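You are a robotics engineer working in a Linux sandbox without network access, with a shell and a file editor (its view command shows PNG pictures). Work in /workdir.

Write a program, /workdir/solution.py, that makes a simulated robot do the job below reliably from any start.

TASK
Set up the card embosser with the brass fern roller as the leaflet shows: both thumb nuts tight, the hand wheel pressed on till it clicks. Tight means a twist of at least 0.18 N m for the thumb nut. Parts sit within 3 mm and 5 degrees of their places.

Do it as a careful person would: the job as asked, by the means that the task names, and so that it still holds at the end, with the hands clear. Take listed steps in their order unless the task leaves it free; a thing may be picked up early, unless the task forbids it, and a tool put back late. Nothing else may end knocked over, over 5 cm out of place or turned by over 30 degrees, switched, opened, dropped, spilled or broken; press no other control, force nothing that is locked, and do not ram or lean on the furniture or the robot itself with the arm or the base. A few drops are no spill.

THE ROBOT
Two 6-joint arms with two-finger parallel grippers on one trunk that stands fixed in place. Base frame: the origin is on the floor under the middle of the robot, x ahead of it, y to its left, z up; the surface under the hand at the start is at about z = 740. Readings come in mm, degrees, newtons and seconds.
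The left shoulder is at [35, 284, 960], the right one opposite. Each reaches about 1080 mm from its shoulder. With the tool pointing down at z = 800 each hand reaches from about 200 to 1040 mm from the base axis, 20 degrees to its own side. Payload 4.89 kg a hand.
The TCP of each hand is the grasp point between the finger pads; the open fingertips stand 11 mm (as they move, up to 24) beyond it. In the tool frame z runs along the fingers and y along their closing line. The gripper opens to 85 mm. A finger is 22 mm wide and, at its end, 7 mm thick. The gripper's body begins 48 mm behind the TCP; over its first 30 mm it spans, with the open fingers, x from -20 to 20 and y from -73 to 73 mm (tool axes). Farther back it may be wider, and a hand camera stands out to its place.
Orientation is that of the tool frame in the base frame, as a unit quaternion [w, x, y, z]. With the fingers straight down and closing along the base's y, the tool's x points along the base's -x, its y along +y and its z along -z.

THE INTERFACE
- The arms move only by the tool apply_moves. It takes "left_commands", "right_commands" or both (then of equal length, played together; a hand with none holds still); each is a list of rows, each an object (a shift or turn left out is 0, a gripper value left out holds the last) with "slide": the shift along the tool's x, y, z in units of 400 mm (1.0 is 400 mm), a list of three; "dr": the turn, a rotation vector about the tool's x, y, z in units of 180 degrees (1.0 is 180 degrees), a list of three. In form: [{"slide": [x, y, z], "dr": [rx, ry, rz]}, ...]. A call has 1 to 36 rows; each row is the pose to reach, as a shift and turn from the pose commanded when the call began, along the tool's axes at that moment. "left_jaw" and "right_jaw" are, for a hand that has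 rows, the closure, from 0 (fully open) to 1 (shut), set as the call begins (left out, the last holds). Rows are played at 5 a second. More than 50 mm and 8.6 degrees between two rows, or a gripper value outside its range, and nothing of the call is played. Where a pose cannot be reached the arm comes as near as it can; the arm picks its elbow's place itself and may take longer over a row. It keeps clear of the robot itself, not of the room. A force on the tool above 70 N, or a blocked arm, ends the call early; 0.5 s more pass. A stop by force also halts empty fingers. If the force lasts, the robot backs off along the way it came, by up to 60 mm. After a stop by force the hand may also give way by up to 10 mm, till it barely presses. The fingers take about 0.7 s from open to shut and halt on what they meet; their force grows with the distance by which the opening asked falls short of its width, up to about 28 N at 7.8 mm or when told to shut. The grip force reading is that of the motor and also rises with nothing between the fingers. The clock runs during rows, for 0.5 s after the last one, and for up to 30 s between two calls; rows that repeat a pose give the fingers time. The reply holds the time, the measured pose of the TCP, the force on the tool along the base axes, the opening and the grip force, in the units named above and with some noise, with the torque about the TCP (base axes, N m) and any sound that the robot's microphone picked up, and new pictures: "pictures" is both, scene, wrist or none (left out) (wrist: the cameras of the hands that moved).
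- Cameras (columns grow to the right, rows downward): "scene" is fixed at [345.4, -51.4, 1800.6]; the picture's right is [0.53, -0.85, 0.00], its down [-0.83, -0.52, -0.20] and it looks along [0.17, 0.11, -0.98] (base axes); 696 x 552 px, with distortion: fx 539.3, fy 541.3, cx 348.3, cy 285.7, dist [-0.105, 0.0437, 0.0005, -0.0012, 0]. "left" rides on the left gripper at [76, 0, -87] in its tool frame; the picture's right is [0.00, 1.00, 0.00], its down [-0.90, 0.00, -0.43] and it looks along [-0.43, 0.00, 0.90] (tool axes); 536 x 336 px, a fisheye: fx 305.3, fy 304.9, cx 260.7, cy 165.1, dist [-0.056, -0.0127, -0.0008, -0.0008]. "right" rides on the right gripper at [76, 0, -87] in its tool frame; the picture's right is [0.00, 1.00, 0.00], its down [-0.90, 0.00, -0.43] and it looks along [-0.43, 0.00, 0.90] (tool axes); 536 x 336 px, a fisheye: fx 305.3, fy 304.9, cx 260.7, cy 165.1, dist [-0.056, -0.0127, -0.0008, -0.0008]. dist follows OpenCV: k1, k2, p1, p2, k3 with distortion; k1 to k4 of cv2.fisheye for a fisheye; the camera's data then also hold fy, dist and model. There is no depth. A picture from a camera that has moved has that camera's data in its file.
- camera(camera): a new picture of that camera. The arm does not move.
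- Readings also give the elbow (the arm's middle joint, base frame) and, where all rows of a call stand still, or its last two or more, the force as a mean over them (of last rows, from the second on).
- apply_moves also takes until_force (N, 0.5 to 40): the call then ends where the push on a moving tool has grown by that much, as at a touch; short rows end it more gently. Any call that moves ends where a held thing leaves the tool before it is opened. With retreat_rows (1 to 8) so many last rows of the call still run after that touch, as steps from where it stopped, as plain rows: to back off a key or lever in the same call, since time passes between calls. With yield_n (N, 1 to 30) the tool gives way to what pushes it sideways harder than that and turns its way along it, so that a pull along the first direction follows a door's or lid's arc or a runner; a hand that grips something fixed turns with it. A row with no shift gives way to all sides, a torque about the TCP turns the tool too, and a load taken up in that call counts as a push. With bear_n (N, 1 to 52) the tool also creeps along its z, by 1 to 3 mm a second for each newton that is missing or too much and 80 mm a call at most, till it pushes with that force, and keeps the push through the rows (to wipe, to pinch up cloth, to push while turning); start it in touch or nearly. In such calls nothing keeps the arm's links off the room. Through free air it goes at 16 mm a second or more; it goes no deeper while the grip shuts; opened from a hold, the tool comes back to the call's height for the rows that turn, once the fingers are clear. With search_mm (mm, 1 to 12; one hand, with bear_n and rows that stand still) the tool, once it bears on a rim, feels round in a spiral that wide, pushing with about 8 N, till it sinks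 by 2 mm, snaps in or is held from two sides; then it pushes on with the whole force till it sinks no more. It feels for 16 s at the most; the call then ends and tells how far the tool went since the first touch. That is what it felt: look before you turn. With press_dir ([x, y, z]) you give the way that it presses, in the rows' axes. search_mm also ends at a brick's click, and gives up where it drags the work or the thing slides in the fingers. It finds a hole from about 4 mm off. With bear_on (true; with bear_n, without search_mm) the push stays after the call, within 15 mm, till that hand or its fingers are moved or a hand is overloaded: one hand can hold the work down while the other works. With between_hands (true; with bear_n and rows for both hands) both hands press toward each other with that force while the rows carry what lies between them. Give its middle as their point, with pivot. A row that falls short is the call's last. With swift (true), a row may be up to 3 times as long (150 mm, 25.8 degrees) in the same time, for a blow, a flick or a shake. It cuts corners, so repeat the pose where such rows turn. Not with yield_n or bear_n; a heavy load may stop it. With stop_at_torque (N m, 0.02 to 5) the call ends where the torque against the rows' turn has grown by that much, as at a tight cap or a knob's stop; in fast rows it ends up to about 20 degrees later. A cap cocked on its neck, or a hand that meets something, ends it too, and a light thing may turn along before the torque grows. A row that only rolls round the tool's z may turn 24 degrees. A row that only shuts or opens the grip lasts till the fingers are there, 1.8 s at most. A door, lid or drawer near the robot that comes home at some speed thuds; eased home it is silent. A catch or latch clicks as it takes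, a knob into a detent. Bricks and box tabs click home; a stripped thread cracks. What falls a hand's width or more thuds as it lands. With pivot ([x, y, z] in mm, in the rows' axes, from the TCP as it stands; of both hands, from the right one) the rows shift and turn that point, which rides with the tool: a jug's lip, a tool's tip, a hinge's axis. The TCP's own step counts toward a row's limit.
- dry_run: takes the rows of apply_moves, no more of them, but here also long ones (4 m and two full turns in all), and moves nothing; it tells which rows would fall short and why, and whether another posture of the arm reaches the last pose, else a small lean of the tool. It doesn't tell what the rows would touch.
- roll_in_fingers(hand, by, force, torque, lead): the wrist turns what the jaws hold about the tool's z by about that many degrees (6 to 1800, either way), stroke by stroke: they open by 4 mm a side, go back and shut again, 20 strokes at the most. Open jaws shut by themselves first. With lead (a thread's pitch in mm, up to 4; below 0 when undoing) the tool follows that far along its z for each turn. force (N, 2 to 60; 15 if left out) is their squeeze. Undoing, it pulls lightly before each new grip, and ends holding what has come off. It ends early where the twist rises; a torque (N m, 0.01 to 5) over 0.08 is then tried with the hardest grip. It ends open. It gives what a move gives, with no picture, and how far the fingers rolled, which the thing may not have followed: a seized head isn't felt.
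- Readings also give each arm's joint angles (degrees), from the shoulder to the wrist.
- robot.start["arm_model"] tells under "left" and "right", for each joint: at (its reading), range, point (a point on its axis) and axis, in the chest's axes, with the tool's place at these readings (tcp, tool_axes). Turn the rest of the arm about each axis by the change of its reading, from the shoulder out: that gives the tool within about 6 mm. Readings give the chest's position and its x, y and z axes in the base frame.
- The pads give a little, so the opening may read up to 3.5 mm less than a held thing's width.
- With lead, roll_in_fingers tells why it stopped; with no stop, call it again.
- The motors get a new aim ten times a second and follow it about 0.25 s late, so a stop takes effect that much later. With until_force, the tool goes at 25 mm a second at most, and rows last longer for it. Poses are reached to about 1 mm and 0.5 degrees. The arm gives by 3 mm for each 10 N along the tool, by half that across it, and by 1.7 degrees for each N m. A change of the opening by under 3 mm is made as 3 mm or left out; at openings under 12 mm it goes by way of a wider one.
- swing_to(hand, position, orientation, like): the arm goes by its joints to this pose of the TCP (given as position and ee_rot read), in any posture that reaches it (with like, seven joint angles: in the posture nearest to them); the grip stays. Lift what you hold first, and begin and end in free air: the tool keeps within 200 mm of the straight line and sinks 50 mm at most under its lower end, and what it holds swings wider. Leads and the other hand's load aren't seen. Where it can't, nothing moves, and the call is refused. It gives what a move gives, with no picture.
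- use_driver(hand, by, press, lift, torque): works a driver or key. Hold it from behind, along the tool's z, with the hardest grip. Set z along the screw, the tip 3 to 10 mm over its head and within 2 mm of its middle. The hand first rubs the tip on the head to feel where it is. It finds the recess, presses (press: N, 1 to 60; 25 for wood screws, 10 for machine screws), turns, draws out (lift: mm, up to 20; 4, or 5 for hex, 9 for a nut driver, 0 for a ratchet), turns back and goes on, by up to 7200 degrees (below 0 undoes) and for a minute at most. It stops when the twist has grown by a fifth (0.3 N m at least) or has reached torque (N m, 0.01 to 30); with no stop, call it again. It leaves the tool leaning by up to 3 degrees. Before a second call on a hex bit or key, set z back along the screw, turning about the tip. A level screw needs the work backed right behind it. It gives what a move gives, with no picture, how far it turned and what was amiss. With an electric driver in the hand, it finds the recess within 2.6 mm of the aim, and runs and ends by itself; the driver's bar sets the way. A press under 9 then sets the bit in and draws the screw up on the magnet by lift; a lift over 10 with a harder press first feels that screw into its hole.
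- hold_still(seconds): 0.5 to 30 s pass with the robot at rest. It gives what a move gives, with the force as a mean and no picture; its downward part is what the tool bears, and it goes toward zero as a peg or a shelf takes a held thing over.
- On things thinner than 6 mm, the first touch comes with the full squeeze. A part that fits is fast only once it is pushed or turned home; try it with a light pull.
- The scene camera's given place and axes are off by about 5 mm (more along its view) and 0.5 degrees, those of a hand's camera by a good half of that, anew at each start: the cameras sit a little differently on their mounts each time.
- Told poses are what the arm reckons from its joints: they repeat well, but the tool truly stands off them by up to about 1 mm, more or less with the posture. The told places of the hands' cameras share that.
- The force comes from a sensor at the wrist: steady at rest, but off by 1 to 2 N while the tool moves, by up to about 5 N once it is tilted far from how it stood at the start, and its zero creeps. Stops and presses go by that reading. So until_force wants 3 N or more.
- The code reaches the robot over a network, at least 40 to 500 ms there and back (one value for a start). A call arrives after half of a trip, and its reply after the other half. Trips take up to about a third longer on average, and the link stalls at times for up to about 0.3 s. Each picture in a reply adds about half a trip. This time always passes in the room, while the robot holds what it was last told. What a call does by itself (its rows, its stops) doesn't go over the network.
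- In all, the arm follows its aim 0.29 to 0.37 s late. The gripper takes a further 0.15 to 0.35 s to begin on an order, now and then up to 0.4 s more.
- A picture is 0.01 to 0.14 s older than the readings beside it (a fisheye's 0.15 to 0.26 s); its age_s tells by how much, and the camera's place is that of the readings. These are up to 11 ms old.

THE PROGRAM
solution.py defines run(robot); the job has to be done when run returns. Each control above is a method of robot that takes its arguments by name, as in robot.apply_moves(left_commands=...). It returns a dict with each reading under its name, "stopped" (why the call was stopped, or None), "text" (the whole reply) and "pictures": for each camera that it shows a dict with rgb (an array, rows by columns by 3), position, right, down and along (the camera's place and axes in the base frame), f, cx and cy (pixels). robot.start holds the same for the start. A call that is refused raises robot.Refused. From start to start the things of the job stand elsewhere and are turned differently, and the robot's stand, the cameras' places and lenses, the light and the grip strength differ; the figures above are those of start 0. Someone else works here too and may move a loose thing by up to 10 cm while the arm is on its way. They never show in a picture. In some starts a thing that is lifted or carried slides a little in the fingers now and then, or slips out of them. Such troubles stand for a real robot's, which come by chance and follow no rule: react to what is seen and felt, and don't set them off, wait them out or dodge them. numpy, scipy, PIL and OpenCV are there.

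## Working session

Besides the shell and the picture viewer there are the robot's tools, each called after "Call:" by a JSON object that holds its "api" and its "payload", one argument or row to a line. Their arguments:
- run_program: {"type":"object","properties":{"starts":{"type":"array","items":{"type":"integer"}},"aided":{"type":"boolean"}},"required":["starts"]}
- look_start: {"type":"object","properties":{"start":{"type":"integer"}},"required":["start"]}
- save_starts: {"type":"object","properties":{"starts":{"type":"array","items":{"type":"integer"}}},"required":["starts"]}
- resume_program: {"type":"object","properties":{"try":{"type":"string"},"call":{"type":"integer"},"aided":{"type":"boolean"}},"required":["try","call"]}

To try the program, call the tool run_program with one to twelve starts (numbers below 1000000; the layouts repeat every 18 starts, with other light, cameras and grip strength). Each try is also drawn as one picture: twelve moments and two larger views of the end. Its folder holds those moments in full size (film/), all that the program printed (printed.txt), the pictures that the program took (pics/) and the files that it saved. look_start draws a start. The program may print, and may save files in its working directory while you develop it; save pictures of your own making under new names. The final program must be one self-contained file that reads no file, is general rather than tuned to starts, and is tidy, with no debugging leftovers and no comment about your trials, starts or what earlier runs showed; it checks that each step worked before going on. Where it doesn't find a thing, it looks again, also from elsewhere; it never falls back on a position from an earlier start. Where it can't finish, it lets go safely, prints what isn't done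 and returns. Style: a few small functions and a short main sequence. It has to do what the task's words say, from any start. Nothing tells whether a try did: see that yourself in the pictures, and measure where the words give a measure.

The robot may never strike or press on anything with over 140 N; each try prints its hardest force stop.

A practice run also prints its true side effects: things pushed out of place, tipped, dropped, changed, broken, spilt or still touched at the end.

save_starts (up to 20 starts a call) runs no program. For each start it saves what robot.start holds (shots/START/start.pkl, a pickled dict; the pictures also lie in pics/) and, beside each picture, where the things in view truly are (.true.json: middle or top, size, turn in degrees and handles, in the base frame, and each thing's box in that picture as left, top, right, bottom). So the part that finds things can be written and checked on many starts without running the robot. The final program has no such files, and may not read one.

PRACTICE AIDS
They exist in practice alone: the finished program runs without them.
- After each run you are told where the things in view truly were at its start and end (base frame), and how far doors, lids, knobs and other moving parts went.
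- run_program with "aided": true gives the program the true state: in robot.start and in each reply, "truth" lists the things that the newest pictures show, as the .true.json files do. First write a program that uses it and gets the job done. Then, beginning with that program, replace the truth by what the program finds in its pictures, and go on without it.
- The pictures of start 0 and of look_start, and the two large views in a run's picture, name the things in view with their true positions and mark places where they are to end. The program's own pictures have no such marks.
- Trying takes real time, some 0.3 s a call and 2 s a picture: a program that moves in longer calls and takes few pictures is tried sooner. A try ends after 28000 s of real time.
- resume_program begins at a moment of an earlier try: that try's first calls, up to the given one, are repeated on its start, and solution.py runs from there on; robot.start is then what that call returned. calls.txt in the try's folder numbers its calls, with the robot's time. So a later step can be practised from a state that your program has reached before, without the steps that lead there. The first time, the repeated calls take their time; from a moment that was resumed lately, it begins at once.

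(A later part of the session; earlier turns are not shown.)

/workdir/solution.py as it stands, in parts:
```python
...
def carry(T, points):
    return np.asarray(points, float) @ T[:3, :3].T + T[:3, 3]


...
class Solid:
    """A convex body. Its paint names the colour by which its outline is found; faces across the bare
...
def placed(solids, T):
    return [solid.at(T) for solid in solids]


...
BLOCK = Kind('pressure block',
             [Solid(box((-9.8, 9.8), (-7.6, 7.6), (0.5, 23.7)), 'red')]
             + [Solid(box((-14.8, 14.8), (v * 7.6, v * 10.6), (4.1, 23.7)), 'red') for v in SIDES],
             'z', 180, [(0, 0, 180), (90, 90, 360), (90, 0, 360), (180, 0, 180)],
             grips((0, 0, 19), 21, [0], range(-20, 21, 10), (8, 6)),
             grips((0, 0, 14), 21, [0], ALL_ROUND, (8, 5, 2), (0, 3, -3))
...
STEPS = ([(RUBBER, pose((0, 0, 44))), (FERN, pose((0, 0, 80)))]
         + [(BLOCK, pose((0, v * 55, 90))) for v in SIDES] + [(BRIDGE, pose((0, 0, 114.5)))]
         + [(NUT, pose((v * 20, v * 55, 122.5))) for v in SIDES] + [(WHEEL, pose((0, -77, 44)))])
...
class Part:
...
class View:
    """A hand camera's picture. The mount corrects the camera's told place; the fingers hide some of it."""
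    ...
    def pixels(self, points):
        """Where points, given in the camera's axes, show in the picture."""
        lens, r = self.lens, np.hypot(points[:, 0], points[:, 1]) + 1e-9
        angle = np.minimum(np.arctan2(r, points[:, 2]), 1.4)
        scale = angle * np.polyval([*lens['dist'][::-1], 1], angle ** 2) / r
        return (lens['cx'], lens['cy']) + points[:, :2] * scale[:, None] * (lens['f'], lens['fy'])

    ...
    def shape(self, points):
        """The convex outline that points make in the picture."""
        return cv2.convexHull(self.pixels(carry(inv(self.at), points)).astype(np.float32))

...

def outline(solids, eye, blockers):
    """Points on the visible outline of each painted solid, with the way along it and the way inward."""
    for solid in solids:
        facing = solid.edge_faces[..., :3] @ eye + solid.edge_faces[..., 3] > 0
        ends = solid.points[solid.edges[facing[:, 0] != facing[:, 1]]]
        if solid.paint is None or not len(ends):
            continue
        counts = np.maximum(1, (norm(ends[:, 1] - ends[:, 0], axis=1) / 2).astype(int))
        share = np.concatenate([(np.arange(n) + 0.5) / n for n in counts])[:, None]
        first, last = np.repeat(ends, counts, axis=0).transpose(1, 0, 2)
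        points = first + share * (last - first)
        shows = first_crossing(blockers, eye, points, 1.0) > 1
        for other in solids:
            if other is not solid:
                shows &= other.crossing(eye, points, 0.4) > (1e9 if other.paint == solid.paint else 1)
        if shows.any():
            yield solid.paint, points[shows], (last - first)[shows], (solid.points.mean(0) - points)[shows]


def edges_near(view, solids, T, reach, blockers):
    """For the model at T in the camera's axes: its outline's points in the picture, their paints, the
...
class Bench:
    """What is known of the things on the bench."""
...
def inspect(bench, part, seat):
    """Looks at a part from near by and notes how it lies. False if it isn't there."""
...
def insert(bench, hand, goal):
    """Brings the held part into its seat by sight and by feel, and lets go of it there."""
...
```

View /workdir/runs/016_start36/film.png

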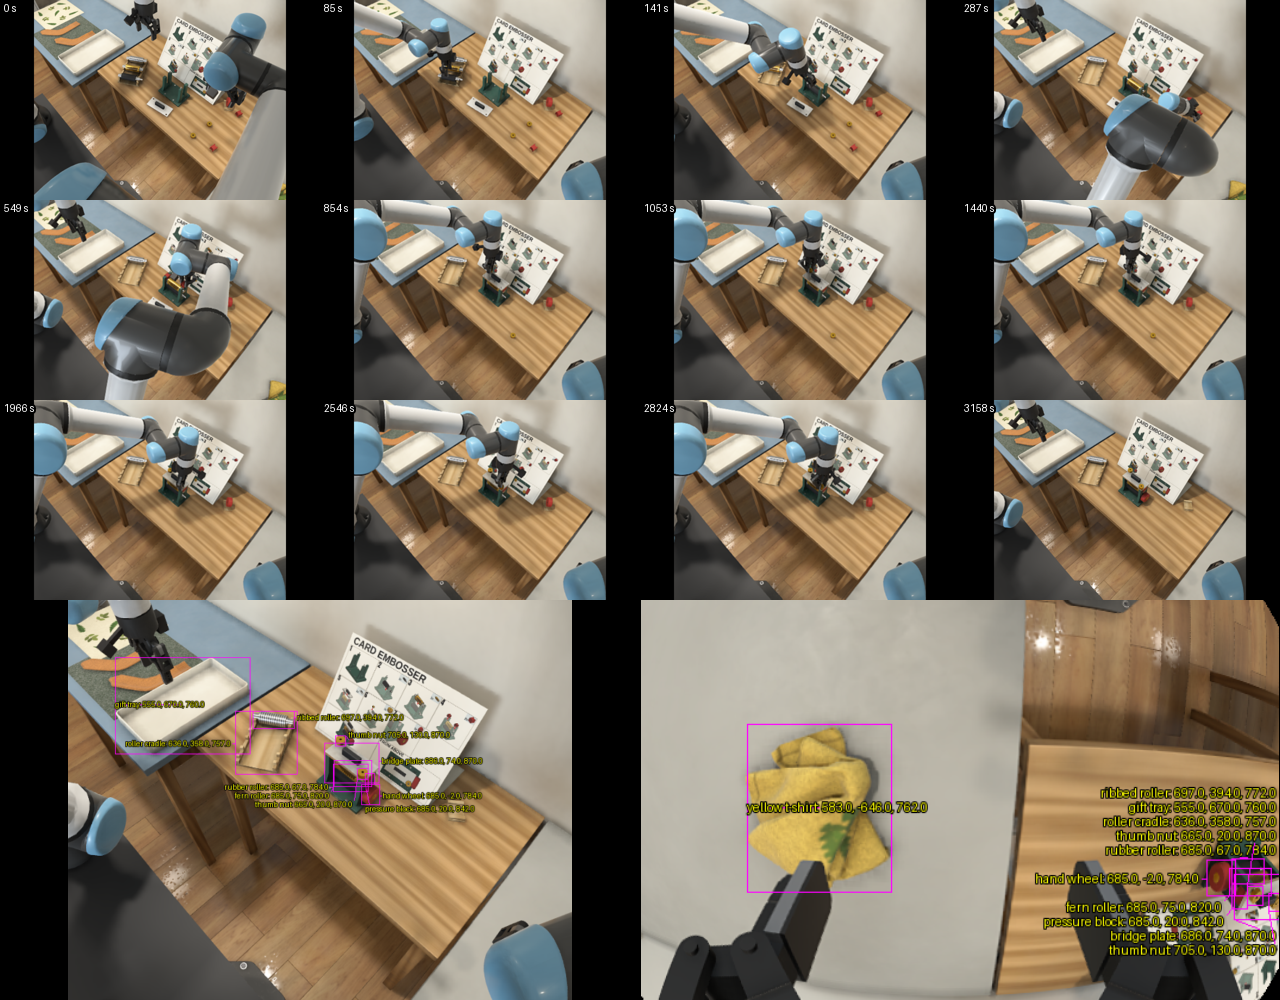

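```bash
cd /workdir; grep -A13 "stroke" runs/016_start36/printed.txt | grep "twist\|stroke" | sed 's/ *twist//' | awk '/stroke/{printf "\n%s ", $1" "$3" "$(NF-1); next}{printf "%s(%s) ", $2,$4}' | head -60; echo; sed -n 20,60p runs/016_start36/calls.txt | cut -c1-120; grep calibrated runs/016_start36/printed.txt; grep "hold\|frame here\|take" runs/016_start36/printed.txt | cut -c1-200
```

```text
730 -134.82 0.03] 
752 -134.72 0.03] 
778 -135.36 0.02] 
803 -134.70 0.03] 
826 -134.58 0.01] 
849 -59.33 -0.12] -0.04(24.00) 0.04(24.00) 0.05(24.00) 0.05(24.00) 0.04(24.00) 0.12(24.00) 0.10(24.00) 0.12(24.00) 0.18(24.30) 0.15(24.30) 
927 141.53 -0.19] 0.02(24.00) 0.18(24.30) 0.19(25.00) 0.20(25.00) 0.20(25.30) 0.17(25.60) 0.13(25.60) 0.16(25.90) 0.06(25.90) 0.11(25.90) 
985 93.62 -0.24] -0.04(24.00) 0.21(24.30) 0.24(24.30) 0.22(25.00) 0.17(25.30) 0.18(25.60) 0.17(25.60) 0.16(25.90) 0.10(25.90) 0.07(25.90) 
1048 91.52 -0.32] -0.05(24.00) 0.18(24.30) 0.25(24.30) 0.22(25.00) 0.22(25.30) 0.16(25.60) 0.17(25.60) 0.13(25.90) 0.14(25.90) 0.06(25.90) 
1111 88.97 -0.28] -0.13(24.00) 0.22(24.30) 0.23(25.00) 0.21(25.00) 0.19(25.30) 0.18(25.60) 0.17(25.60) 0.09(25.90) 0.12(25.90) 0.05(25.90) 
1173 87.24 -0.29] -0.10(24.00) 0.23(24.30) 0.25(24.30) 0.18(25.00) 0.20(25.30) 0.18(25.60) 0.12(25.60) 0.13(25.90) 0.09(25.90) 0.06(25.90) 
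1237 130.34 -0.26] -0.12(24.00) 0.19(24.30) 0.24(25.00) 0.18(25.00) 0.16(25.30) 0.17(25.60) 0.23(25.60) 0.15(25.90) 0.08(25.90) 0.08(25.90) 
1300 129.09 -0.23] -0.07(24.00) 0.25(24.30) 0.26(25.00) 0.21(25.30) 0.19(25.30) 0.13(25.60) 0.14(25.60) 0.12(25.90) 0.11(25.90) 0.00(25.90) 
1363 127.64 -0.23] -0.03(24.00) 0.24(24.30) 0.23(25.00) 0.18(25.30) 0.21(25.30) 0.18(25.60) 0.09(25.60) 0.10(25.90) 0.07(25.90) 0.07(25.90) 
1434 125.29 -0.10] 0.07(24.00) 0.23(24.30) 0.20(25.00) 0.19(25.30) 0.16(25.60) 0.19(25.60) 0.09(25.90) 0.09(25.90) 0.06(25.90) 0.01(25.90) 
1494 126.27 -0.32] -0.09(24.00) 0.24(24.30) 0.24(25.00) 0.25(25.00) 0.21(25.30) 0.27(25.60) 0.13(25.60) 0.14(25.90) 0.14(25.90) 0.08(25.90) 
1556 124.48 -0.24] -0.08(24.00) 0.22(24.30) 0.26(25.00) 0.21(25.30) 0.19(25.30) 0.16(25.60) 0.17(25.60) 0.17(25.90) 0.07(25.90) 0.08(25.90) 
1633 122.40 -0.02] 0.14(24.30) 0.26(25.00) 0.22(25.30) 0.21(25.30) 0.16(25.60) 0.14(25.60) 0.11(25.90) 0.07(25.90) 0.04(25.90) 0.06(25.60) 
1696 123.93 -0.32] -0.12(24.00) 0.24(24.30) 0.25(25.00) 0.21(25.00) 0.20(25.30) 0.20(25.60) 0.16(25.60) 0.18(25.90) 0.10(25.90) 0.01(25.90) 
1772 121.40 -0.03] -0.01(24.00) 0.27(24.30) 0.25(25.00) 0.23(25.30) 0.15(25.60) 0.14(25.60) 0.13(25.90) 0.12(25.90) 0.05(25.90) 0.02(25.90) 
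1835 122.87 -0.34] -0.06(24.00) 0.24(24.30) 0.29(24.30) 
1976 -135.04 -0.01] 
2002 -134.93 0.00] 
2024 -134.68 0.00] 
2046 -135.12 0.02] 
2072 -134.83 0.00] 
2095 -49.20 -0.13] -0.03(24.00) 0.06(24.00) 0.05(24.00) 0.07(24.00) 0.09(24.00) 0.10(24.00) 0.14(24.00) 0.15(24.30) 0.18(24.30) 0.17(24.30) 
2173 152.09 -0.24] -0.01(24.00) 0.18(24.30) 0.20(25.00) 0.20(25.00) 0.16(25.30) 0.18(25.60) 0.21(25.60) 0.09(25.90) 0.18(25.90) 0.10(25.90) 
2232 104.42 -0.32] -0.05(24.00) 0.19(24.30) 0.23(24.30) 0.20(25.00) 0.21(25.30) 0.17(25.60) 0.14(25.60) 0.14(25.60) 0.12(25.90) 0.07(25.90) 
2296 101.79 -0.31] -0.10(24.00) 0.18(24.00) 0.21(24.30) 0.17(25.00) 0.22(25.30) 0.17(25.60) 0.18(25.60) 0.13(25.90) 0.10(25.90) 0.08(25.90) 
2359 99.61 -0.31] -0.05(24.00) 0.20(24.30) 0.21(25.00) 0.20(25.00) 0.19(25.30) 0.22(25.60) 0.13(25.60) 0.11(25.90) 0.06(25.90) 0.05(25.90) 
2422 97.32 -0.29] -0.06(24.00) 0.19(24.30) 0.23(25.00) 0.19(25.00) 0.18(25.30) 0.19(25.60) 0.13(25.60) 0.13(25.90) 0.12(25.90) 0.04(25.90) 
2488 95.48 -0.32] -0.06(24.00) 0.21(24.30) 0.24(25.00) 0.20(25.30) 0.18(25.30) 0.17(25.60) 0.15(25.60) 0.08(25.90) 0.08(25.90) 0.06(25.90) 
2578 93.52 -0.25] -0.02(24.00) 0.20(24.30) 0.25(25.00) 0.23(25.30) 0.20(25.30) 0.20(25.60) 0.15(25.60) 0.08(25.90) 0.05(25.90) 0.01(25.90) 
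2655 91.51 -0.19] 0.04(24.00) 0.23(24.30) 0.19(25.00) 0.18(25.30) 0.16(25.60) 0.18(25.60) 0.12(25.90) 0.12(25.90) 0.07(25.90) 0.02(25.90) 
2711 91.66 -0.29] -0.05(24.00) 0.24(24.30) 0.28(25.00) 0.20(25.30) 0.17(25.30) 0.23(25.60) 0.22(25.60) 0.11(25.90) 0.09(25.90) 0.15(25.90) 
2776 90.61 -0.31] -0.04(24.00) 0.24(24.30) 0.27(25.00) 0.20(25.30) 0.23(25.30) 0.18(25.60) 0.15(25.60) 0.10(25.90) 0.06(25.90) 0.06(25.90) 
2841 89.57 -0.31] -0.07(24.00) 0.24(24.30) 0.27(25.00) 0.22(25.30) 0.22(25.30) 0.18(25.60) 0.14(25.60) 0.13(25.90) 0.06(25.90) 0.07(25.90) 
2910 86.96 0.02] 0.07(24.00) 0.25(24.30) 0.20(25.00) 0.19(25.30) 0.18(25.60) 0.16(25.60) 0.13(25.90) 0.09(25.90) 0.06(25.90) 0.03(25.90) 
2972 133.38 -0.35] -0.13(24.00) 0.20(24.30) 0.28(25.00) 0.22(25.00) 0.16(25.30) 0.14(25.60) 0.12(25.60) 0.10(25.90) 0.09(25.90) -0.01(25.90) 
3049 130.31 -0.01] 0.13(24.30) 0.30(25.00) 
20 42.5 s camera
21 45.5 s apply_moves
22 45.9 s camera
23 49.8 s apply_moves
24 50.2 s camera
25 53.4 s apply_moves
26 53.8 s camera
27 58.5 s apply_moves
28 59.1 s camera
29 62.5 s apply_moves
30 65.8 s apply_moves
31 66.2 s camera
32 70.8 s apply_moves
33 73.9 s apply_moves
34 74.3 s camera
35 78.8 s apply_moves
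36 79.2 s camera
37 84.5 s apply_moves
38 85.0 s camera
39 86.9 s apply_moves
40 88.5 s apply_moves
41 90.0 s apply_moves
42 92.2 s apply_moves
43 94.8 s apply_moves
44 96.7 s apply_moves
45 100.2 s apply_moves
46 100.7 s camera
47 102.5 s apply_moves
48 104.0 s apply_moves
49 105.6 s apply_moves
50 107.8 s apply_moves
51 109.3 s apply_moves
52 113.0 s apply_moves
53 115.4 s apply_moves
54 117.1 s apply_moves
55 117.5 s camera
56 119.3 s apply_moves
57 120.8 s apply_moves
58 122.4 s apply_moves
59 128.1 s apply_moves
60 130.7 s apply_moves
   [k001_calibrate]    28 calibrated right 5 0.66 <684.9 74.8 741.6 | 0.0 0.0 0.1> <-0.2 -2.0 1.7 | 0.2 0.5 -0.1>
   [k002_calibrate]    53 calibrated left 5 0.79 <686.4 75.5 740.8 | 0.0 0.0 0.0> <2.4 0.8 -3.4 | -0.1 0.4 -0.0>
   [k004_take]    84 take left rubber roller 0.80 <-0.1 0.1 0.0 | 0.0 0.0 0.1> tool <575.1 320.7 786.4 | 88.8 156.6 0.0> 0.00
   [k005_hold]   100   hold 0.68 <1.6 1.0 -1.3 | 0.0 0.0 0.0> 0.65 <1.4 0.9 -0.6 | 0.0 -0.8 -0.0>
   [k006_line_up]   100   frame here 0.87 <0.2 0.3 0.0 | 0.0 0.0 0.0>
   [k007_hold]   117   hold 0.63 <-0.6 0.1 0.1 | 0.0 0.0 0.0> 0.63 <-0.7 0.0 0.5 | -0.0 -0.4 0.0>
   [k008_line_up]   117   frame here 0.85 <0.2 0.2 0.0 | 0.0 0.0 0.0>
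   [k011_take]   153 take left fern roller 0.47 <-0.1 -0.1 0.0 | 0.0 0.0 0.2> tool <636.7 357.6 786.4 | 88.5 156.8 0.0> 0.00
   [k012_hold]   169   hold 0.46 <1.1 1.0 -1.4 | 0.0 0.0 0.0> 0.49 <0.7 0.9 -0.6 | 0.0 -0.8 0.0>
   [k013_line_up]   169   frame here 0.90 <0.3 0.4 0.0 | 0.0 0.0 0.0>
   [k016_take]   213 take right pressure block 0.49 <8.6 -0.1 0.0 | -0.0 0.0 0.0> tool <804.5 -247.9 767.0 | 27.2 132.9 -12.3> 44.93
   [k018_take]   227 take right pressure block 0.45 <8.4 -0.3 -0.0 | -0.0 -0.0 -0.0> tool <806.6 -249.0 769.0 | 26.8 132.3 -11.8> 45.51
   [k020_take]   241 take right pressure block 0.41 <7.8 -0.0 -0.0 | 0.0 0.0 0.0> tool <806.9 -249.0 769.2 | 27.3 132.4 -11.9> 45.35
   [k022_take]   257 take right pressure block 0.53 <7.7 0.1 0.2 | -0.0 -0.0 0.1> tool <806.9 -249.2 769.0 | 28.2 134.0 -8.8> 43.37
   [k024_take]   272 take right pressure block 0.57 <7.3 0.1 0.2 | -0.0 -0.0 0.2> tool <807.5 -249.8 769.2 | 28.1 134.1 -8.2> 43.27
   [k026_take]   287 take right pressure block 0.46 <9.2 -0.1 0.1 | 0.0 -0.0 -0.1> tool <803.8 -247.8 767.3 | 26.8 133.1 -12.5> 44.88
   [k028_take]   301 take right pressure block 0.58 <0.0 -0.3 0.0 | 0.0 0.0 0.0> tool <812.0 -251.3 767.2 | 26.6 131.9 -13.0> 46.10
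   [k029_hold]   316   hold 0.29 <4.9 0.1 1.8 | 0.0 0.0 0.0> 0.28 <6.2 -0.0 3.9 | 0.0 15.1 0.0>
   [k031_take]   342 take right pressure block 0.67 <0.0 0.0 -2.7 | 0.1 0.0 0.0> tool <626.4 -102.2 766.7 | -98.7 102.5 40.9> 45.00
   [k032_hold]   362   hold 0.84 <2.1 -0.1 -2.8 | 0.0 0.0 0.0> 0.68 <2.8 -0.1 -3.6 | -0.0 1.4 0.0>
   [k034_take]   387 take right pressure block 0.93 <-0.0 0.2 0.0 | 0.0 -0.0 0.0> tool <627.6 -103.0 777.0 | -89.4 155.8 -0.4> 0.46
   [k035_hold]   400   hold 0.86 <-0.4 -0.4 0.3 | 0.0 0.0 0.0> 0.82 <-0.7 -0.4 0.5 | -0.0 2.9 0.0>
   [k036_line_up]   400   frame here 0.79 <0.1 0.1 0.0 | 0.0 0.0 -0.0>
   [k039_take]   445 take right pressure block 0.51 <4.9 -0.5 0.0 | -0.0 -0.0 -0.1> tool <563.5 -267.6 767.2 | 13.6 134.4 -6.5> 45.13
   [k040_hold]   463   hold 0.41 <2.0 0.6 4.4 | 0.0 0.0 0.0> 0.41 <1.9 0.2 4.8 | -0.0 1.2 -0.0>
   [k042_take]   489 take right pressure block 0.79 <0.0 0.5 -3.5 | 0.0 0.0 0.0> tool <587.8 -261.4 766.7 | -68.6 120.1 28.4> 45.00
   [k043_hold]   507   hold 0.80 <2.8 -0.1 -3.4 | 0.0 0.0 0.0> 0.59 <2.4 -0.1 -2.8 | -0.0 -0.7 -0.0>
   [k045_take]   532 take right pressure block 0.92 <0.1 0.0 -0.0 | -0.0 -0.0 0.1> tool <587.0 -264.6 777.3 | 90.6 -155.5 1.0> 0.63
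   [k046_hold]   546   hold 0.73 <-0.6 -0.6 0.7 | 0.0 0.0 0.0> 0.73 <-0.5 -0.7 0.5 | 0.0 0.6 -0.0>
   [k047_line_up]   546   frame here 0.61 <-0.1 -0.1 0.0 | 0.0 0.0 0.0>
   [k050_take]   585 take left bridge plate 0.97 <-1.2 -0.5 0.0 | 0.0 0.0 -0.1> tool <569.1 70.5 775.9 | 116.7 137.1 0.0> 0.00
   [k051_hold]   599   hold 0.67 <0.2 1.2 -0.5 | 0.0 0.0 0.0> 0.66 <0.3 1.2 -0.5 | -0.0 -0.3 -0.0>
   [k052_line_up]   599   frame here 0.94 <0.1 0.4 0.0 | 0.0 0.0 0.0>
   [k055_take]   646 take left thumb nut 0.88 <1.3 1.4 -0.0 | 0.0 0.0 0.0> tool <668.4 -180.1 768.0 | 55.2 171.3 0.0> 0.00
   [k056_hold]   675   hold 0.95 <0.1 -1.0 0.7 | 0.0 0.0 0.0> 0.95 <-0.6 -1.0 1.4 | 0.0 -2.6 0.0>
   [k057_line_up]   675   frame here 0.76 <-0.1 -0.1 0.0 | 0.0 0.0 -0.0>
   [k062_take]  1875 take right thumb nut 0.90 <0.1 -0.1 -0.0 | 0.0 0.0 0.0> tool <562.0 -161.1 768.0 | 15.5 -179.3 0.0> 0.00
   [k063_hold]  1893   hold 0.84 <-0.8 0.6 0.4 | 0.0 0.0 0.0> 0.84 <-1.4 0.6 1.1 | 0.0 -2.0 -0.0>
   [k064_line_up]  1893   frame here 0.83 <-0.3 -0.1 0.0 | 0.0 0.0 0.0>
   [k069_take]  3084 take right hand wheel 0.72 <-0.3 2.7 0.1 | -0.0 -0.0 -0.0> tool <835.1 -188.0 783.1 | -146.2 68.0 19.4> 22.27
   [k070_hold]  3100   hold 0.70 <0.5 0.4 -1.8 | 0.0 0.0 0.0> 0.69 <0.5 0.4 -1.7 | -0.0 -0.3 -0.0>
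   [k071_line_up]  3100   frame here 0.65 <-0.5 0.2 0.0 | 0.0 0.0 0.0>
```

```bash
cd /workdir; cat > dev/refit.py <<'E'
import sys, pickle, glob, cv2, numpy as np
sys.path.insert(0,'/workdir')
import solution as S
from solution import *
K={k.name:k for k,_ in STEPS}
def sol(ds):
    out=[]
    for d in ds:
        s=Solid.__new__(Solid); s.__dict__=d; out.append(s)
    return out
def load(f):
    d=pickle.load(open(f,'rb'))
    d['views']=[View(l,m,sol(g)) for l,m,g in d['views']]
    for k in('solids','blockers','tall'):
        if k in d: d[k]=sol(d[k])
    if 'kind' in d:
        b=Bench.__new__(Bench); b.frame=d['frame']; b.tall=d['tall']; b.fixed=[]
        b.loose=[Part(K[n],T) for n,T in d['loose']]; b.fitted=[Part(K[n],T) for n,T in d['fitted']]
        d['bench']=b; d['part']=Part(K[d['kind']],d['at']); d['seat']=STEPS[min(len(b.fitted),7)][1]
    return d
def overlay(view, solids, T, blockers=(), scale=2, reach=2, marks=True):
    image = cv2.resize(view.lens['rgb'], None, fx=scale, fy=scale, interpolation=cv2.INTER_CUBIC)[..., ::-1].copy()
    if not marks: return image
    C, local = inv(view.at) @ T, placed([*blockers,*view.fingers], inv(T))
    points, paints, edge, normal = edges_near(view, solids, C, reach, local)
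    px=view.pixels(carry(C, points)); miss = abs(((px - edge) * normal).sum(1))
    for p, m, n in zip((px + 0.5) * scale - 0.5, miss, normal):
        cv2.circle(image, tuple(int(round(v)) for v in p), 1, (255,0,255) if not n.any() else (0, 255, 0) if m < 1 else (255, 200, 0), -1)
    return image
def crop(view,solids,T,blockers=(),scale=5,pad=14,reach=2,marks=True,flip=True):
    im=overlay(view,solids,T,blockers,scale,reach,marks)
    px=view.pixels(carry(inv(view.at)@T,np.vstack([s.points for s in solids])))
    a=np.maximum(px.min(0)-pad,0).astype(int)*scale; b=(px.max(0)+pad).astype(int)*scale
    im=im[a[1]:b[1],a[0]:b[0]]
    return im
def row(ims,out=None):
    h=max(i.shape[0] for i in ims)
    im=np.hstack([np.pad(i,((0,h-i.shape[0]),(0,4),(0,0))) for i in ims])
    if out: cv2.imwrite(out,im)
    return im
def grid(ims,cols,out):
    rows=[row(ims[i:i+cols]) for i in range(0,len(ims),cols)]
    w=max(r.shape[1] for r in rows)
    cv2.imwrite(out,np.vstack([np.pad(r,((0,4),(0,w-r.shape[1]),(0,0))) for r in rows]))
E
python3 - <<'E'
import sys; sys.path.insert(0,'/workdir/dev')
from refit import *
ims=[]
fs=[f for f in sorted(glob.glob('/workdir/runs/016_start36/k*inspect.pkl')) if pickle.load(open(f,'rb'))['kind']=='pressure block']
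print(fs)
for f in [fs[0]]+fs[7:9]+fs[10:13]:
    d=load(f)
    for v in d['views']: ims.append(crop(v,BLOCK.solids,d['seen'][0],scale=5,pad=8,marks=False))
grid(ims,6,'/tmp/m.png')
E
```

```text
['/workdir/runs/016_start36/k015_inspect.pkl', '/workdir/runs/016_start36/k017_inspect.pkl', '/workdir/runs/016_start36/k019_inspect.pkl', '/workdir/runs/016_start36/k021_inspect.pkl', '/workdir/runs/016_start36/k023_inspect.pkl', '/workdir/runs/016_start36/k025_inspect.pkl', '/workdir/runs/016_start36/k027_inspect.pkl', '/workdir/runs/016_start36/k030_inspect.pkl', '/workdir/runs/016_start36/k033_inspect.pkl', '/workdir/runs/016_start36/k037_inspect.pkl', '/workdir/runs/016_start36/k038_inspect.pkl', '/workdir/runs/016_start36/k041_inspect.pkl', '/workdir/runs/016_start36/k044_inspect.pkl', '/workdir/runs/016_start36/k048_inspect.pkl']
```

View /tmp/m.png

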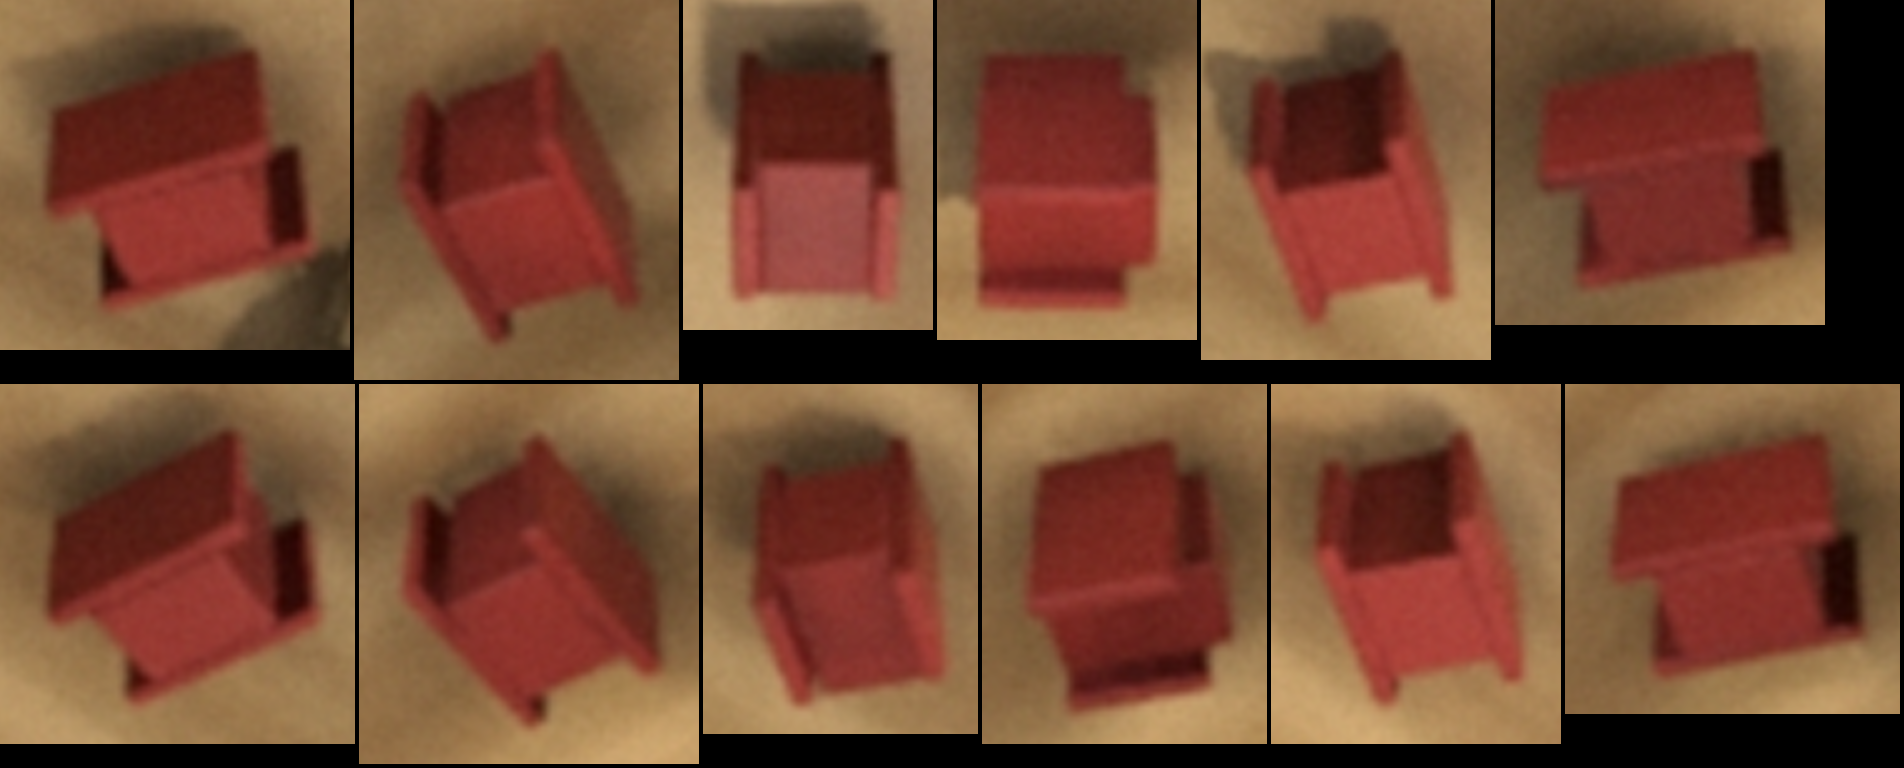

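```bash
cd /workdir; ls; wc -l src/*; cat build.sh; cat src/a_geom.py src/b_parts.py
```

```text
__pycache__
build.sh
dev
exp.sh
pics
runs
shots
show_truth.py
solution.py
src
src_old
start0
  126 src/a_geom.py
  163 src/b_parts.py
  226 src/c_vision.py
  160 src/d_arm.py
  195 src/e_bench.py
  109 src/f_plan.py
  260 src/g_job.py
   69 src/z_dev.py
 1308 total
#!/bin/bash
# build.sh dev|final
cd /workdir/src
if [ "$1" = final ]; then cat [a-y]_*.py | grep -v '#DEV' > ../solution.py; else cat [a-z]_*.py > ../solution.py; fi
python3 -m py_compile ../solution.py && wc -l ../solution.py
"""Sets up the card embosser as its leaflet shows.

Parts are found by fitting their outlines in the hand cameras' pictures. Lengths are in mm, angles in
degrees, and a pose is a 4 x 4 matrix. Each part's axes are those it has in the finished embosser:
x away from the robot, y to the left along the rollers, z up.
"""
import copy
from dataclasses import dataclass
from functools import cached_property, lru_cache
from itertools import islice, product

import cv2
import numpy as np
from numpy.linalg import inv, norm
from scipy.spatial import ConvexHull
from scipy.spatial.transform import Rotation


class Trouble(Exception):
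    """A step did not work."""


# ---------------------------------------------------------------- geometry

def pose(shift=(0, 0, 0), turn=(0, 0, 0)):
    T = np.eye(4)
    T[:3, :3] = cv2.Rodrigues(np.radians(turn, dtype=float))[0]
    T[:3, 3] = shift
    return T


def about(axis, angle):
    return pose(turn=angle * np.eye(3)['xyz'.index(axis)])


def carry(T, points):
    return np.asarray(points, float) @ T[:3, :3].T + T[:3, 3]


def turn_of(T):
    return np.degrees(cv2.Rodrigues(T[:3, :3].copy())[0].ravel())


def angle_between(a, b):
    return np.degrees(np.arccos(np.clip(np.dot(a, b) / norm(a) / norm(b), -1, 1)))


def apart(A, B):
    return norm(A[:3, 3] - B[:3, 3])


def raised(T, height):
    return pose((0, 0, height)) @ T


def backed(T, distance):
    return T @ pose((0, 0, -distance))


def box(x, y, z):
    return np.array(list(product(x, y, z)), float)


def drum(axis, radii, levels, middle=(0, 0), sides=32):
    a = np.arange(sides) * 2 * np.pi / sides
    rings = [np.insert(middle + r * np.c_[np.cos(a), np.sin(a)], 'xyz'.index(axis), h, axis=1)
             for r, h in zip(np.broadcast_to(radii, len(levels)), levels)]
    return np.vstack(rings)


def skin(x, y, z, step=8):
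    """Points all over a box."""
    grid = box(*[np.linspace(a, b, int(abs(b - a) / step) + 2) for a, b in (x, y, z)])
    return grid[((grid == grid.min(0)) | (grid == grid.max(0))).any(1)]


class Solid:
    """A convex body. Its paint names the colour by which its outline is found; faces across the bare
    axis don't have that colour."""

    def __init__(self, points, paint=None, bare=None):
        self.points, self.paint = np.array(points, float), paint
        self.low, self.high = self.points.min(0), self.points.max(0)
        hull = ConvexHull(self.points)
        faces = hull.equations
        self.planes = np.unique(faces.round(6), axis=0)
        edges = np.array([(*np.delete(hull.simplices[i], k), i, j)
                          for i, others in enumerate(hull.neighbors) for k, j in enumerate(others)
                          if j > i and faces[i, :3] @ faces[j, :3] < 0.9999])
        if bare:
            faces[abs(faces[:, 'xyz'.index(bare)]) > 0.99] = (0, 0, 0, -1)
        self.edges, self.edge_faces = edges[:, :2], faces[edges[:, 2:]]

    def at(self, T):
        moved, back = copy.copy(self), inv(T)
        moved.points = carry(T, self.points)
        moved.low, moved.high = moved.points.min(0), moved.points.max(0)
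        moved.planes, moved.edge_faces = self.planes @ back, self.edge_faces @ back
        return moved

    def gap(self, points, most):
        """How far the nearest point is outside the body, counted up to the given most."""
        near = points[((points > self.low - most) & (points < self.high + most)).all(1)]
        return (near @ self.planes[:, :3].T + self.planes[:, 3]).max(1).min(initial=most)

    def crossing(self, eye, points, grow=0.0):
        """Where the sight lines enter the body (1 is at the point), or infinity where they miss it."""
        start = self.planes[:, :3] @ eye + self.planes[:, 3] - grow
        slope = (points - eye) @ self.planes[:, :3].T
        t = -start / np.where(abs(slope) < 1e-9, 1e-9, slope)
        enter, leave = np.where(slope < 0, t, -np.inf).max(1), np.where(slope >= 0, t, np.inf).min(1)
        return np.where((enter < leave) & (leave > 0), enter, np.inf)


def placed(solids, T):
    return [solid.at(T) for solid in solids]


def clearance(points, solids, most=20.0):
    low, high = points.min(0) - most, points.max(0) + most
    return min((s.gap(points, most) for s in solids if (s.low < high).all() and (s.high > low).all()), default=most)


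def first_crossing(solids, eye, points, grow=0.0):
    points = np.atleast_2d(points)
    return np.min([np.full(len(points), np.inf)] + [s.crossing(eye, points, grow) for s in solids], axis=0)


# ---------------------------------------------------------------- the embosser and its parts

TABLE = 740
UP = np.array([0, 0, 1])
DOWN = about('y', 180)
SIDES = (1, -1)
POST = ((10.75, 11), (10.75, 111.7), (13.2, 114.1), (28.7, 114.1), (28.7, 11))
FOOT = ((28.7, 11), (28.7, 49.5), (37.8, 11))
FRAME = ([Solid(box((-49.6, 49.6), (-74.6, 74.6), (0, 11)), 'green')]
         + [Solid(box((-10.75, 10.75), (v * 48.3, v * 61.8), (11, 34)), 'green') for v in SIDES]
         + [Solid([(u * x, v * y, z) for x, z in shape for y in (48.3, 61.8)], 'green')
            for shape, u, v in product((POST, FOOT), SIDES, SIDES)]
         + [Solid(drum('z', 4.3, (11, 13.8), (u * 40.1, v * 30.2), 12), 'steel') for u, v in product(SIDES, SIDES)]
         + [Solid(drum('z', 3, (114, 127.3), (v * 20, v * 55), 12), 'steel') for v in SIDES])
LEAFLET = [Solid([(x, y, z) for x, z in ((0, 4), (149, 266), (153, 264), (4, 2)) for y in (-210, 210)], 'steel')]
LEAFLET_BULK = [Solid([(x, y, z) for x, z in ((-2, 0), (149, 268), (175, 255), (28, 0)) for y in (-210, 210)]),
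                Solid(box((0, 193), (-210, 210), (0, 4))), Solid(box((60, 193), (-150, 150), (0, 105)))]
TABLE_TOP = Solid(box((0, 1500), (-1500, 1500), (0, TABLE)))
# In the frame's axes: the corners of the bench it is bolted to, the wall, and the room it takes when finished.
BENCH = np.array([(-200, -450), (300, 450)])
WALL = Solid(box((311, 700), (-900, 900), (-100, 900)))
ASSEMBLED = Solid(box((-33, 33), (-68, 68), (0, 144)))
# Round the fern roller: its cradle with the spare roller. Round the wheel: its chock.
CRADLE = [Solid(box((-102, 102), (v * 49, v * 64), (-32, 3))) for v in SIDES] + [
    Solid(drum('y', 18, (-63, 63), (72, 0), 12))]
CHOCK = [Solid(box((u * 21, u * 33), (-23, 23), (-32, -20))) for u in SIDES]


def fingertip(width):
    """How far the fingertips stand beyond the TCP at this opening."""
    return np.sqrt(57.15 ** 2 - (width / 2 - 5.3) ** 2) - 32.4


@dataclass(eq=False)
class Grip:
    tool: np.ndarray    # the TCP in the part's axes
    width: float
    cost: float

    @property
    def opening(self):
        return self.width + 12

    @cached_property
    def tips(self):
        outer = self.opening / 2 + 7.5
        return carry(self.tool, box((-11, 11), (-outer, outer), [fingertip(self.width)]))


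def grips(middle, width, yaws, leans, depths, shifts=(0,), cost=0):
    """Grips across a point of a part. The fingers close along the part's y turned by yaw and lean about that
    line; their tips reach beyond the point by depth, and stand beside it by shift."""
    return [Grip(pose(middle) @ about('z', yaw) @ about('y', -lean) @ DOWN @ pose((shift, 0, depth - fingertip(width))),
                 width, cost + abs(shift) + 3 * max(8 - depth, 0))
            for yaw, lean, depth, shift in product(yaws, leans, depths, shifts)]


@dataclass(eq=False)
class Kind:
    name: str
    solids: list        # it is found by the paint of the first
    axis: str           # a turn about this axis by a multiple of the step leaves it the same
    step: int
    rests: list         # ways to lie on the table, handiest first: (tilt, spin, span of distinct headings)
    fitting: list       # grips with which it can be fitted
    moving: list        # grips with which it can be moved or turned over
    entry: float        # this far short of its seat it is clear of the embosser
    slack: float = 0    # this far short of its seat it may sit before it is fastened
    stand: float = 0    # its height in its cradle or chock

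    @property
    def paint(self):
        return self.solids[0].paint

    @cached_property
    def turns(self):
        return [about(self.axis, angle) for angle in range(0, 360, self.step)]

    @cached_property
    def body(self):
        return np.vstack([solid.points for solid in self.solids if solid.paint == self.paint])

    @cached_property
    def skin(self):
        return np.vstack([skin(*zip(solid.low, solid.high)) for solid in self.solids])

    def lying(self, tilt, spin):
        """Its pose at rest on a table at height 0."""
        T = about('x', tilt) @ about('z', spin)
        return raised(T, -min(solid.at(T).low[2] for solid in self.solids))


def roller(name, paint, stub, span, entry):
    solids = [Solid(drum('y', (17, 17.9, 17.9, 17), (-42.1, -41.2, 41.2, 42.1)), paint)] + [
        Solid(drum('y', radius, ends), 'steel', 'y') for radius, ends in [(12, (-47, 47)), (9.8, (-63, 63))] + stub]
    across = [(0, 0, 0), 36, (90, -90)]
    return Kind(name, solids, 'y', 10, [(0, 0, span)], grips(*across, (0, 15, -15), [9]),
                grips(*across, range(-45, 46, 15), [9]), entry, stand=32)


ALL_ROUND = range(0, 360, 15)
RUBBER = roller('rubber roller', 'black', [(4.5, (-79.5, 0))], 360, 82)
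FERN = roller('fern roller', 'brass', [], 180, 46)
BLOCK = Kind('pressure block',
             [Solid(box((-9.8, 9.8), (-7.6, 7.6), (0.5, 23.7)), 'red')]
             + [Solid(box((-14.8, 14.8), (v * 7.6, v * 10.6), (4.1, 23.7)), 'red') for v in SIDES],
             'z', 180, [(0, 0, 180), (90, 90, 360), (90, 0, 360), (180, 0, 180)],
             grips((0, 0, 19), 21, [0], range(-20, 21, 10), (8, 6)),
             grips((0, 0, 14), 21, [0], ALL_ROUND, (8, 5, 2), (0, 3, -3))
             + grips((0, 0, 14), 30, [90], ALL_ROUND, (8, 5, 2), (0, 3, -3), cost=5), 25)
BRIDGE = Kind('bridge plate',
              [Solid(box((-29.1, 29.1), (-66, 66), (7.9, 8)), 'steel'), Solid(box((-28, 28), (-65, 65), (0, 1))),
               Solid(box((-6.7, 6.7), (-27.4, 27.4), (8, 29)), 'dark')]
              + [Solid(drum('z', 3.75, (8.5, 8.51), (v * 20, v * 55), 12), 'dark') for v in SIDES],
              'z', 180, [(0, 0, 180)],
              grips((0, 0, 20), 14, [90], range(-20, 21, 10), (9, 6)),
              grips((0, 0, 20), 14, [90], ALL_ROUND, (9, 6, 3, 0))
              + grips((0, 0, 20), 56, [0], ALL_ROUND, (9, 6, 3, 0), cost=10), 14)
NUT = Kind('thumb nut',
           [Solid(drum('z', 12.9, (4.9, 15)), 'yellow'), Solid(drum('z', 7, (0, 4.9), sides=16), 'yellow')]
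           + [Solid(drum('z', 3.1, (z, z + 0.01), sides=16), 'dark') for z in (15.5, -0.5)],
           'z', 15, [(0, 0, 10), (90, 0, 360), (180, 0, 10)],
           grips((0, 0, 10), 25, [0], [0], [7]),
           grips((0, 0, 10), 25, [0], ALL_ROUND, (6, 3, 0), (0, 3, -3, 6, -6)), 6, slack=6)
WHEEL = Kind('hand wheel',
             [Solid(drum('y', (22.8, 25.7, 25.7), (-11, -8.1, 11)), 'red'),
              Solid(drum('y', 9.5, (-11.6, -11.5), sides=16), 'yellow'),
              Solid(drum('y', 5, (11.5, 11.6), sides=16), 'dark')],
             'y', 10, [(0, 0, 360), (-90, 0, 10), (90, 0, 10)],
             grips((0, -3, 0), 52, [90], (20, 30, 45), (9, 5, 1))
             + grips((0, -3, 0), 52, [-90], (-20, -30, -45), (9, 5, 1), cost=20),
             grips((0, 0, 0), 52, [90], ALL_ROUND, (9, 5, 1)) + grips((0, 0, 14), 22, (0, 180), [0], [10]),
             18, slack=8, stand=32)
# Shut fingers with the edge of their tips on the middle of the wheel's cap.
PRESSING = grips((0, -11.6, 0), 0, [90], (35, 45), [0], [11])

# The leaflet's steps: each part and its seat in the frame's axes.
STEPS = ([(RUBBER, pose((0, 0, 44))), (FERN, pose((0, 0, 80)))]
         + [(BLOCK, pose((0, v * 55, 90))) for v in SIDES] + [(BRIDGE, pose((0, 0, 114.5)))]
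         + [(NUT, pose((v * 20, v * 55, 122.5))) for v in SIDES] + [(WHEEL, pose((0, -77, 44)))])


def way_in(kind, seat, distance):
    """Where a part is this far short of its seat: the wheel comes from the side, the others from above."""
    return seat @ pose((0, -distance, 0)) if kind is WHEEL else raised(seat, distance)


@dataclass(eq=False)
class Part:
    kind: Kind
    at: np.ndarray
    score: float = 0.0      # how well it matched the pictures
    fast: bool = False      # tightened or clicked home

    @property
    def solids(self):
        return placed(self.kind.solids, self.at)

    @property
    def middle(self):
        return carry(self.at, self.kind.body).mean(0)
```

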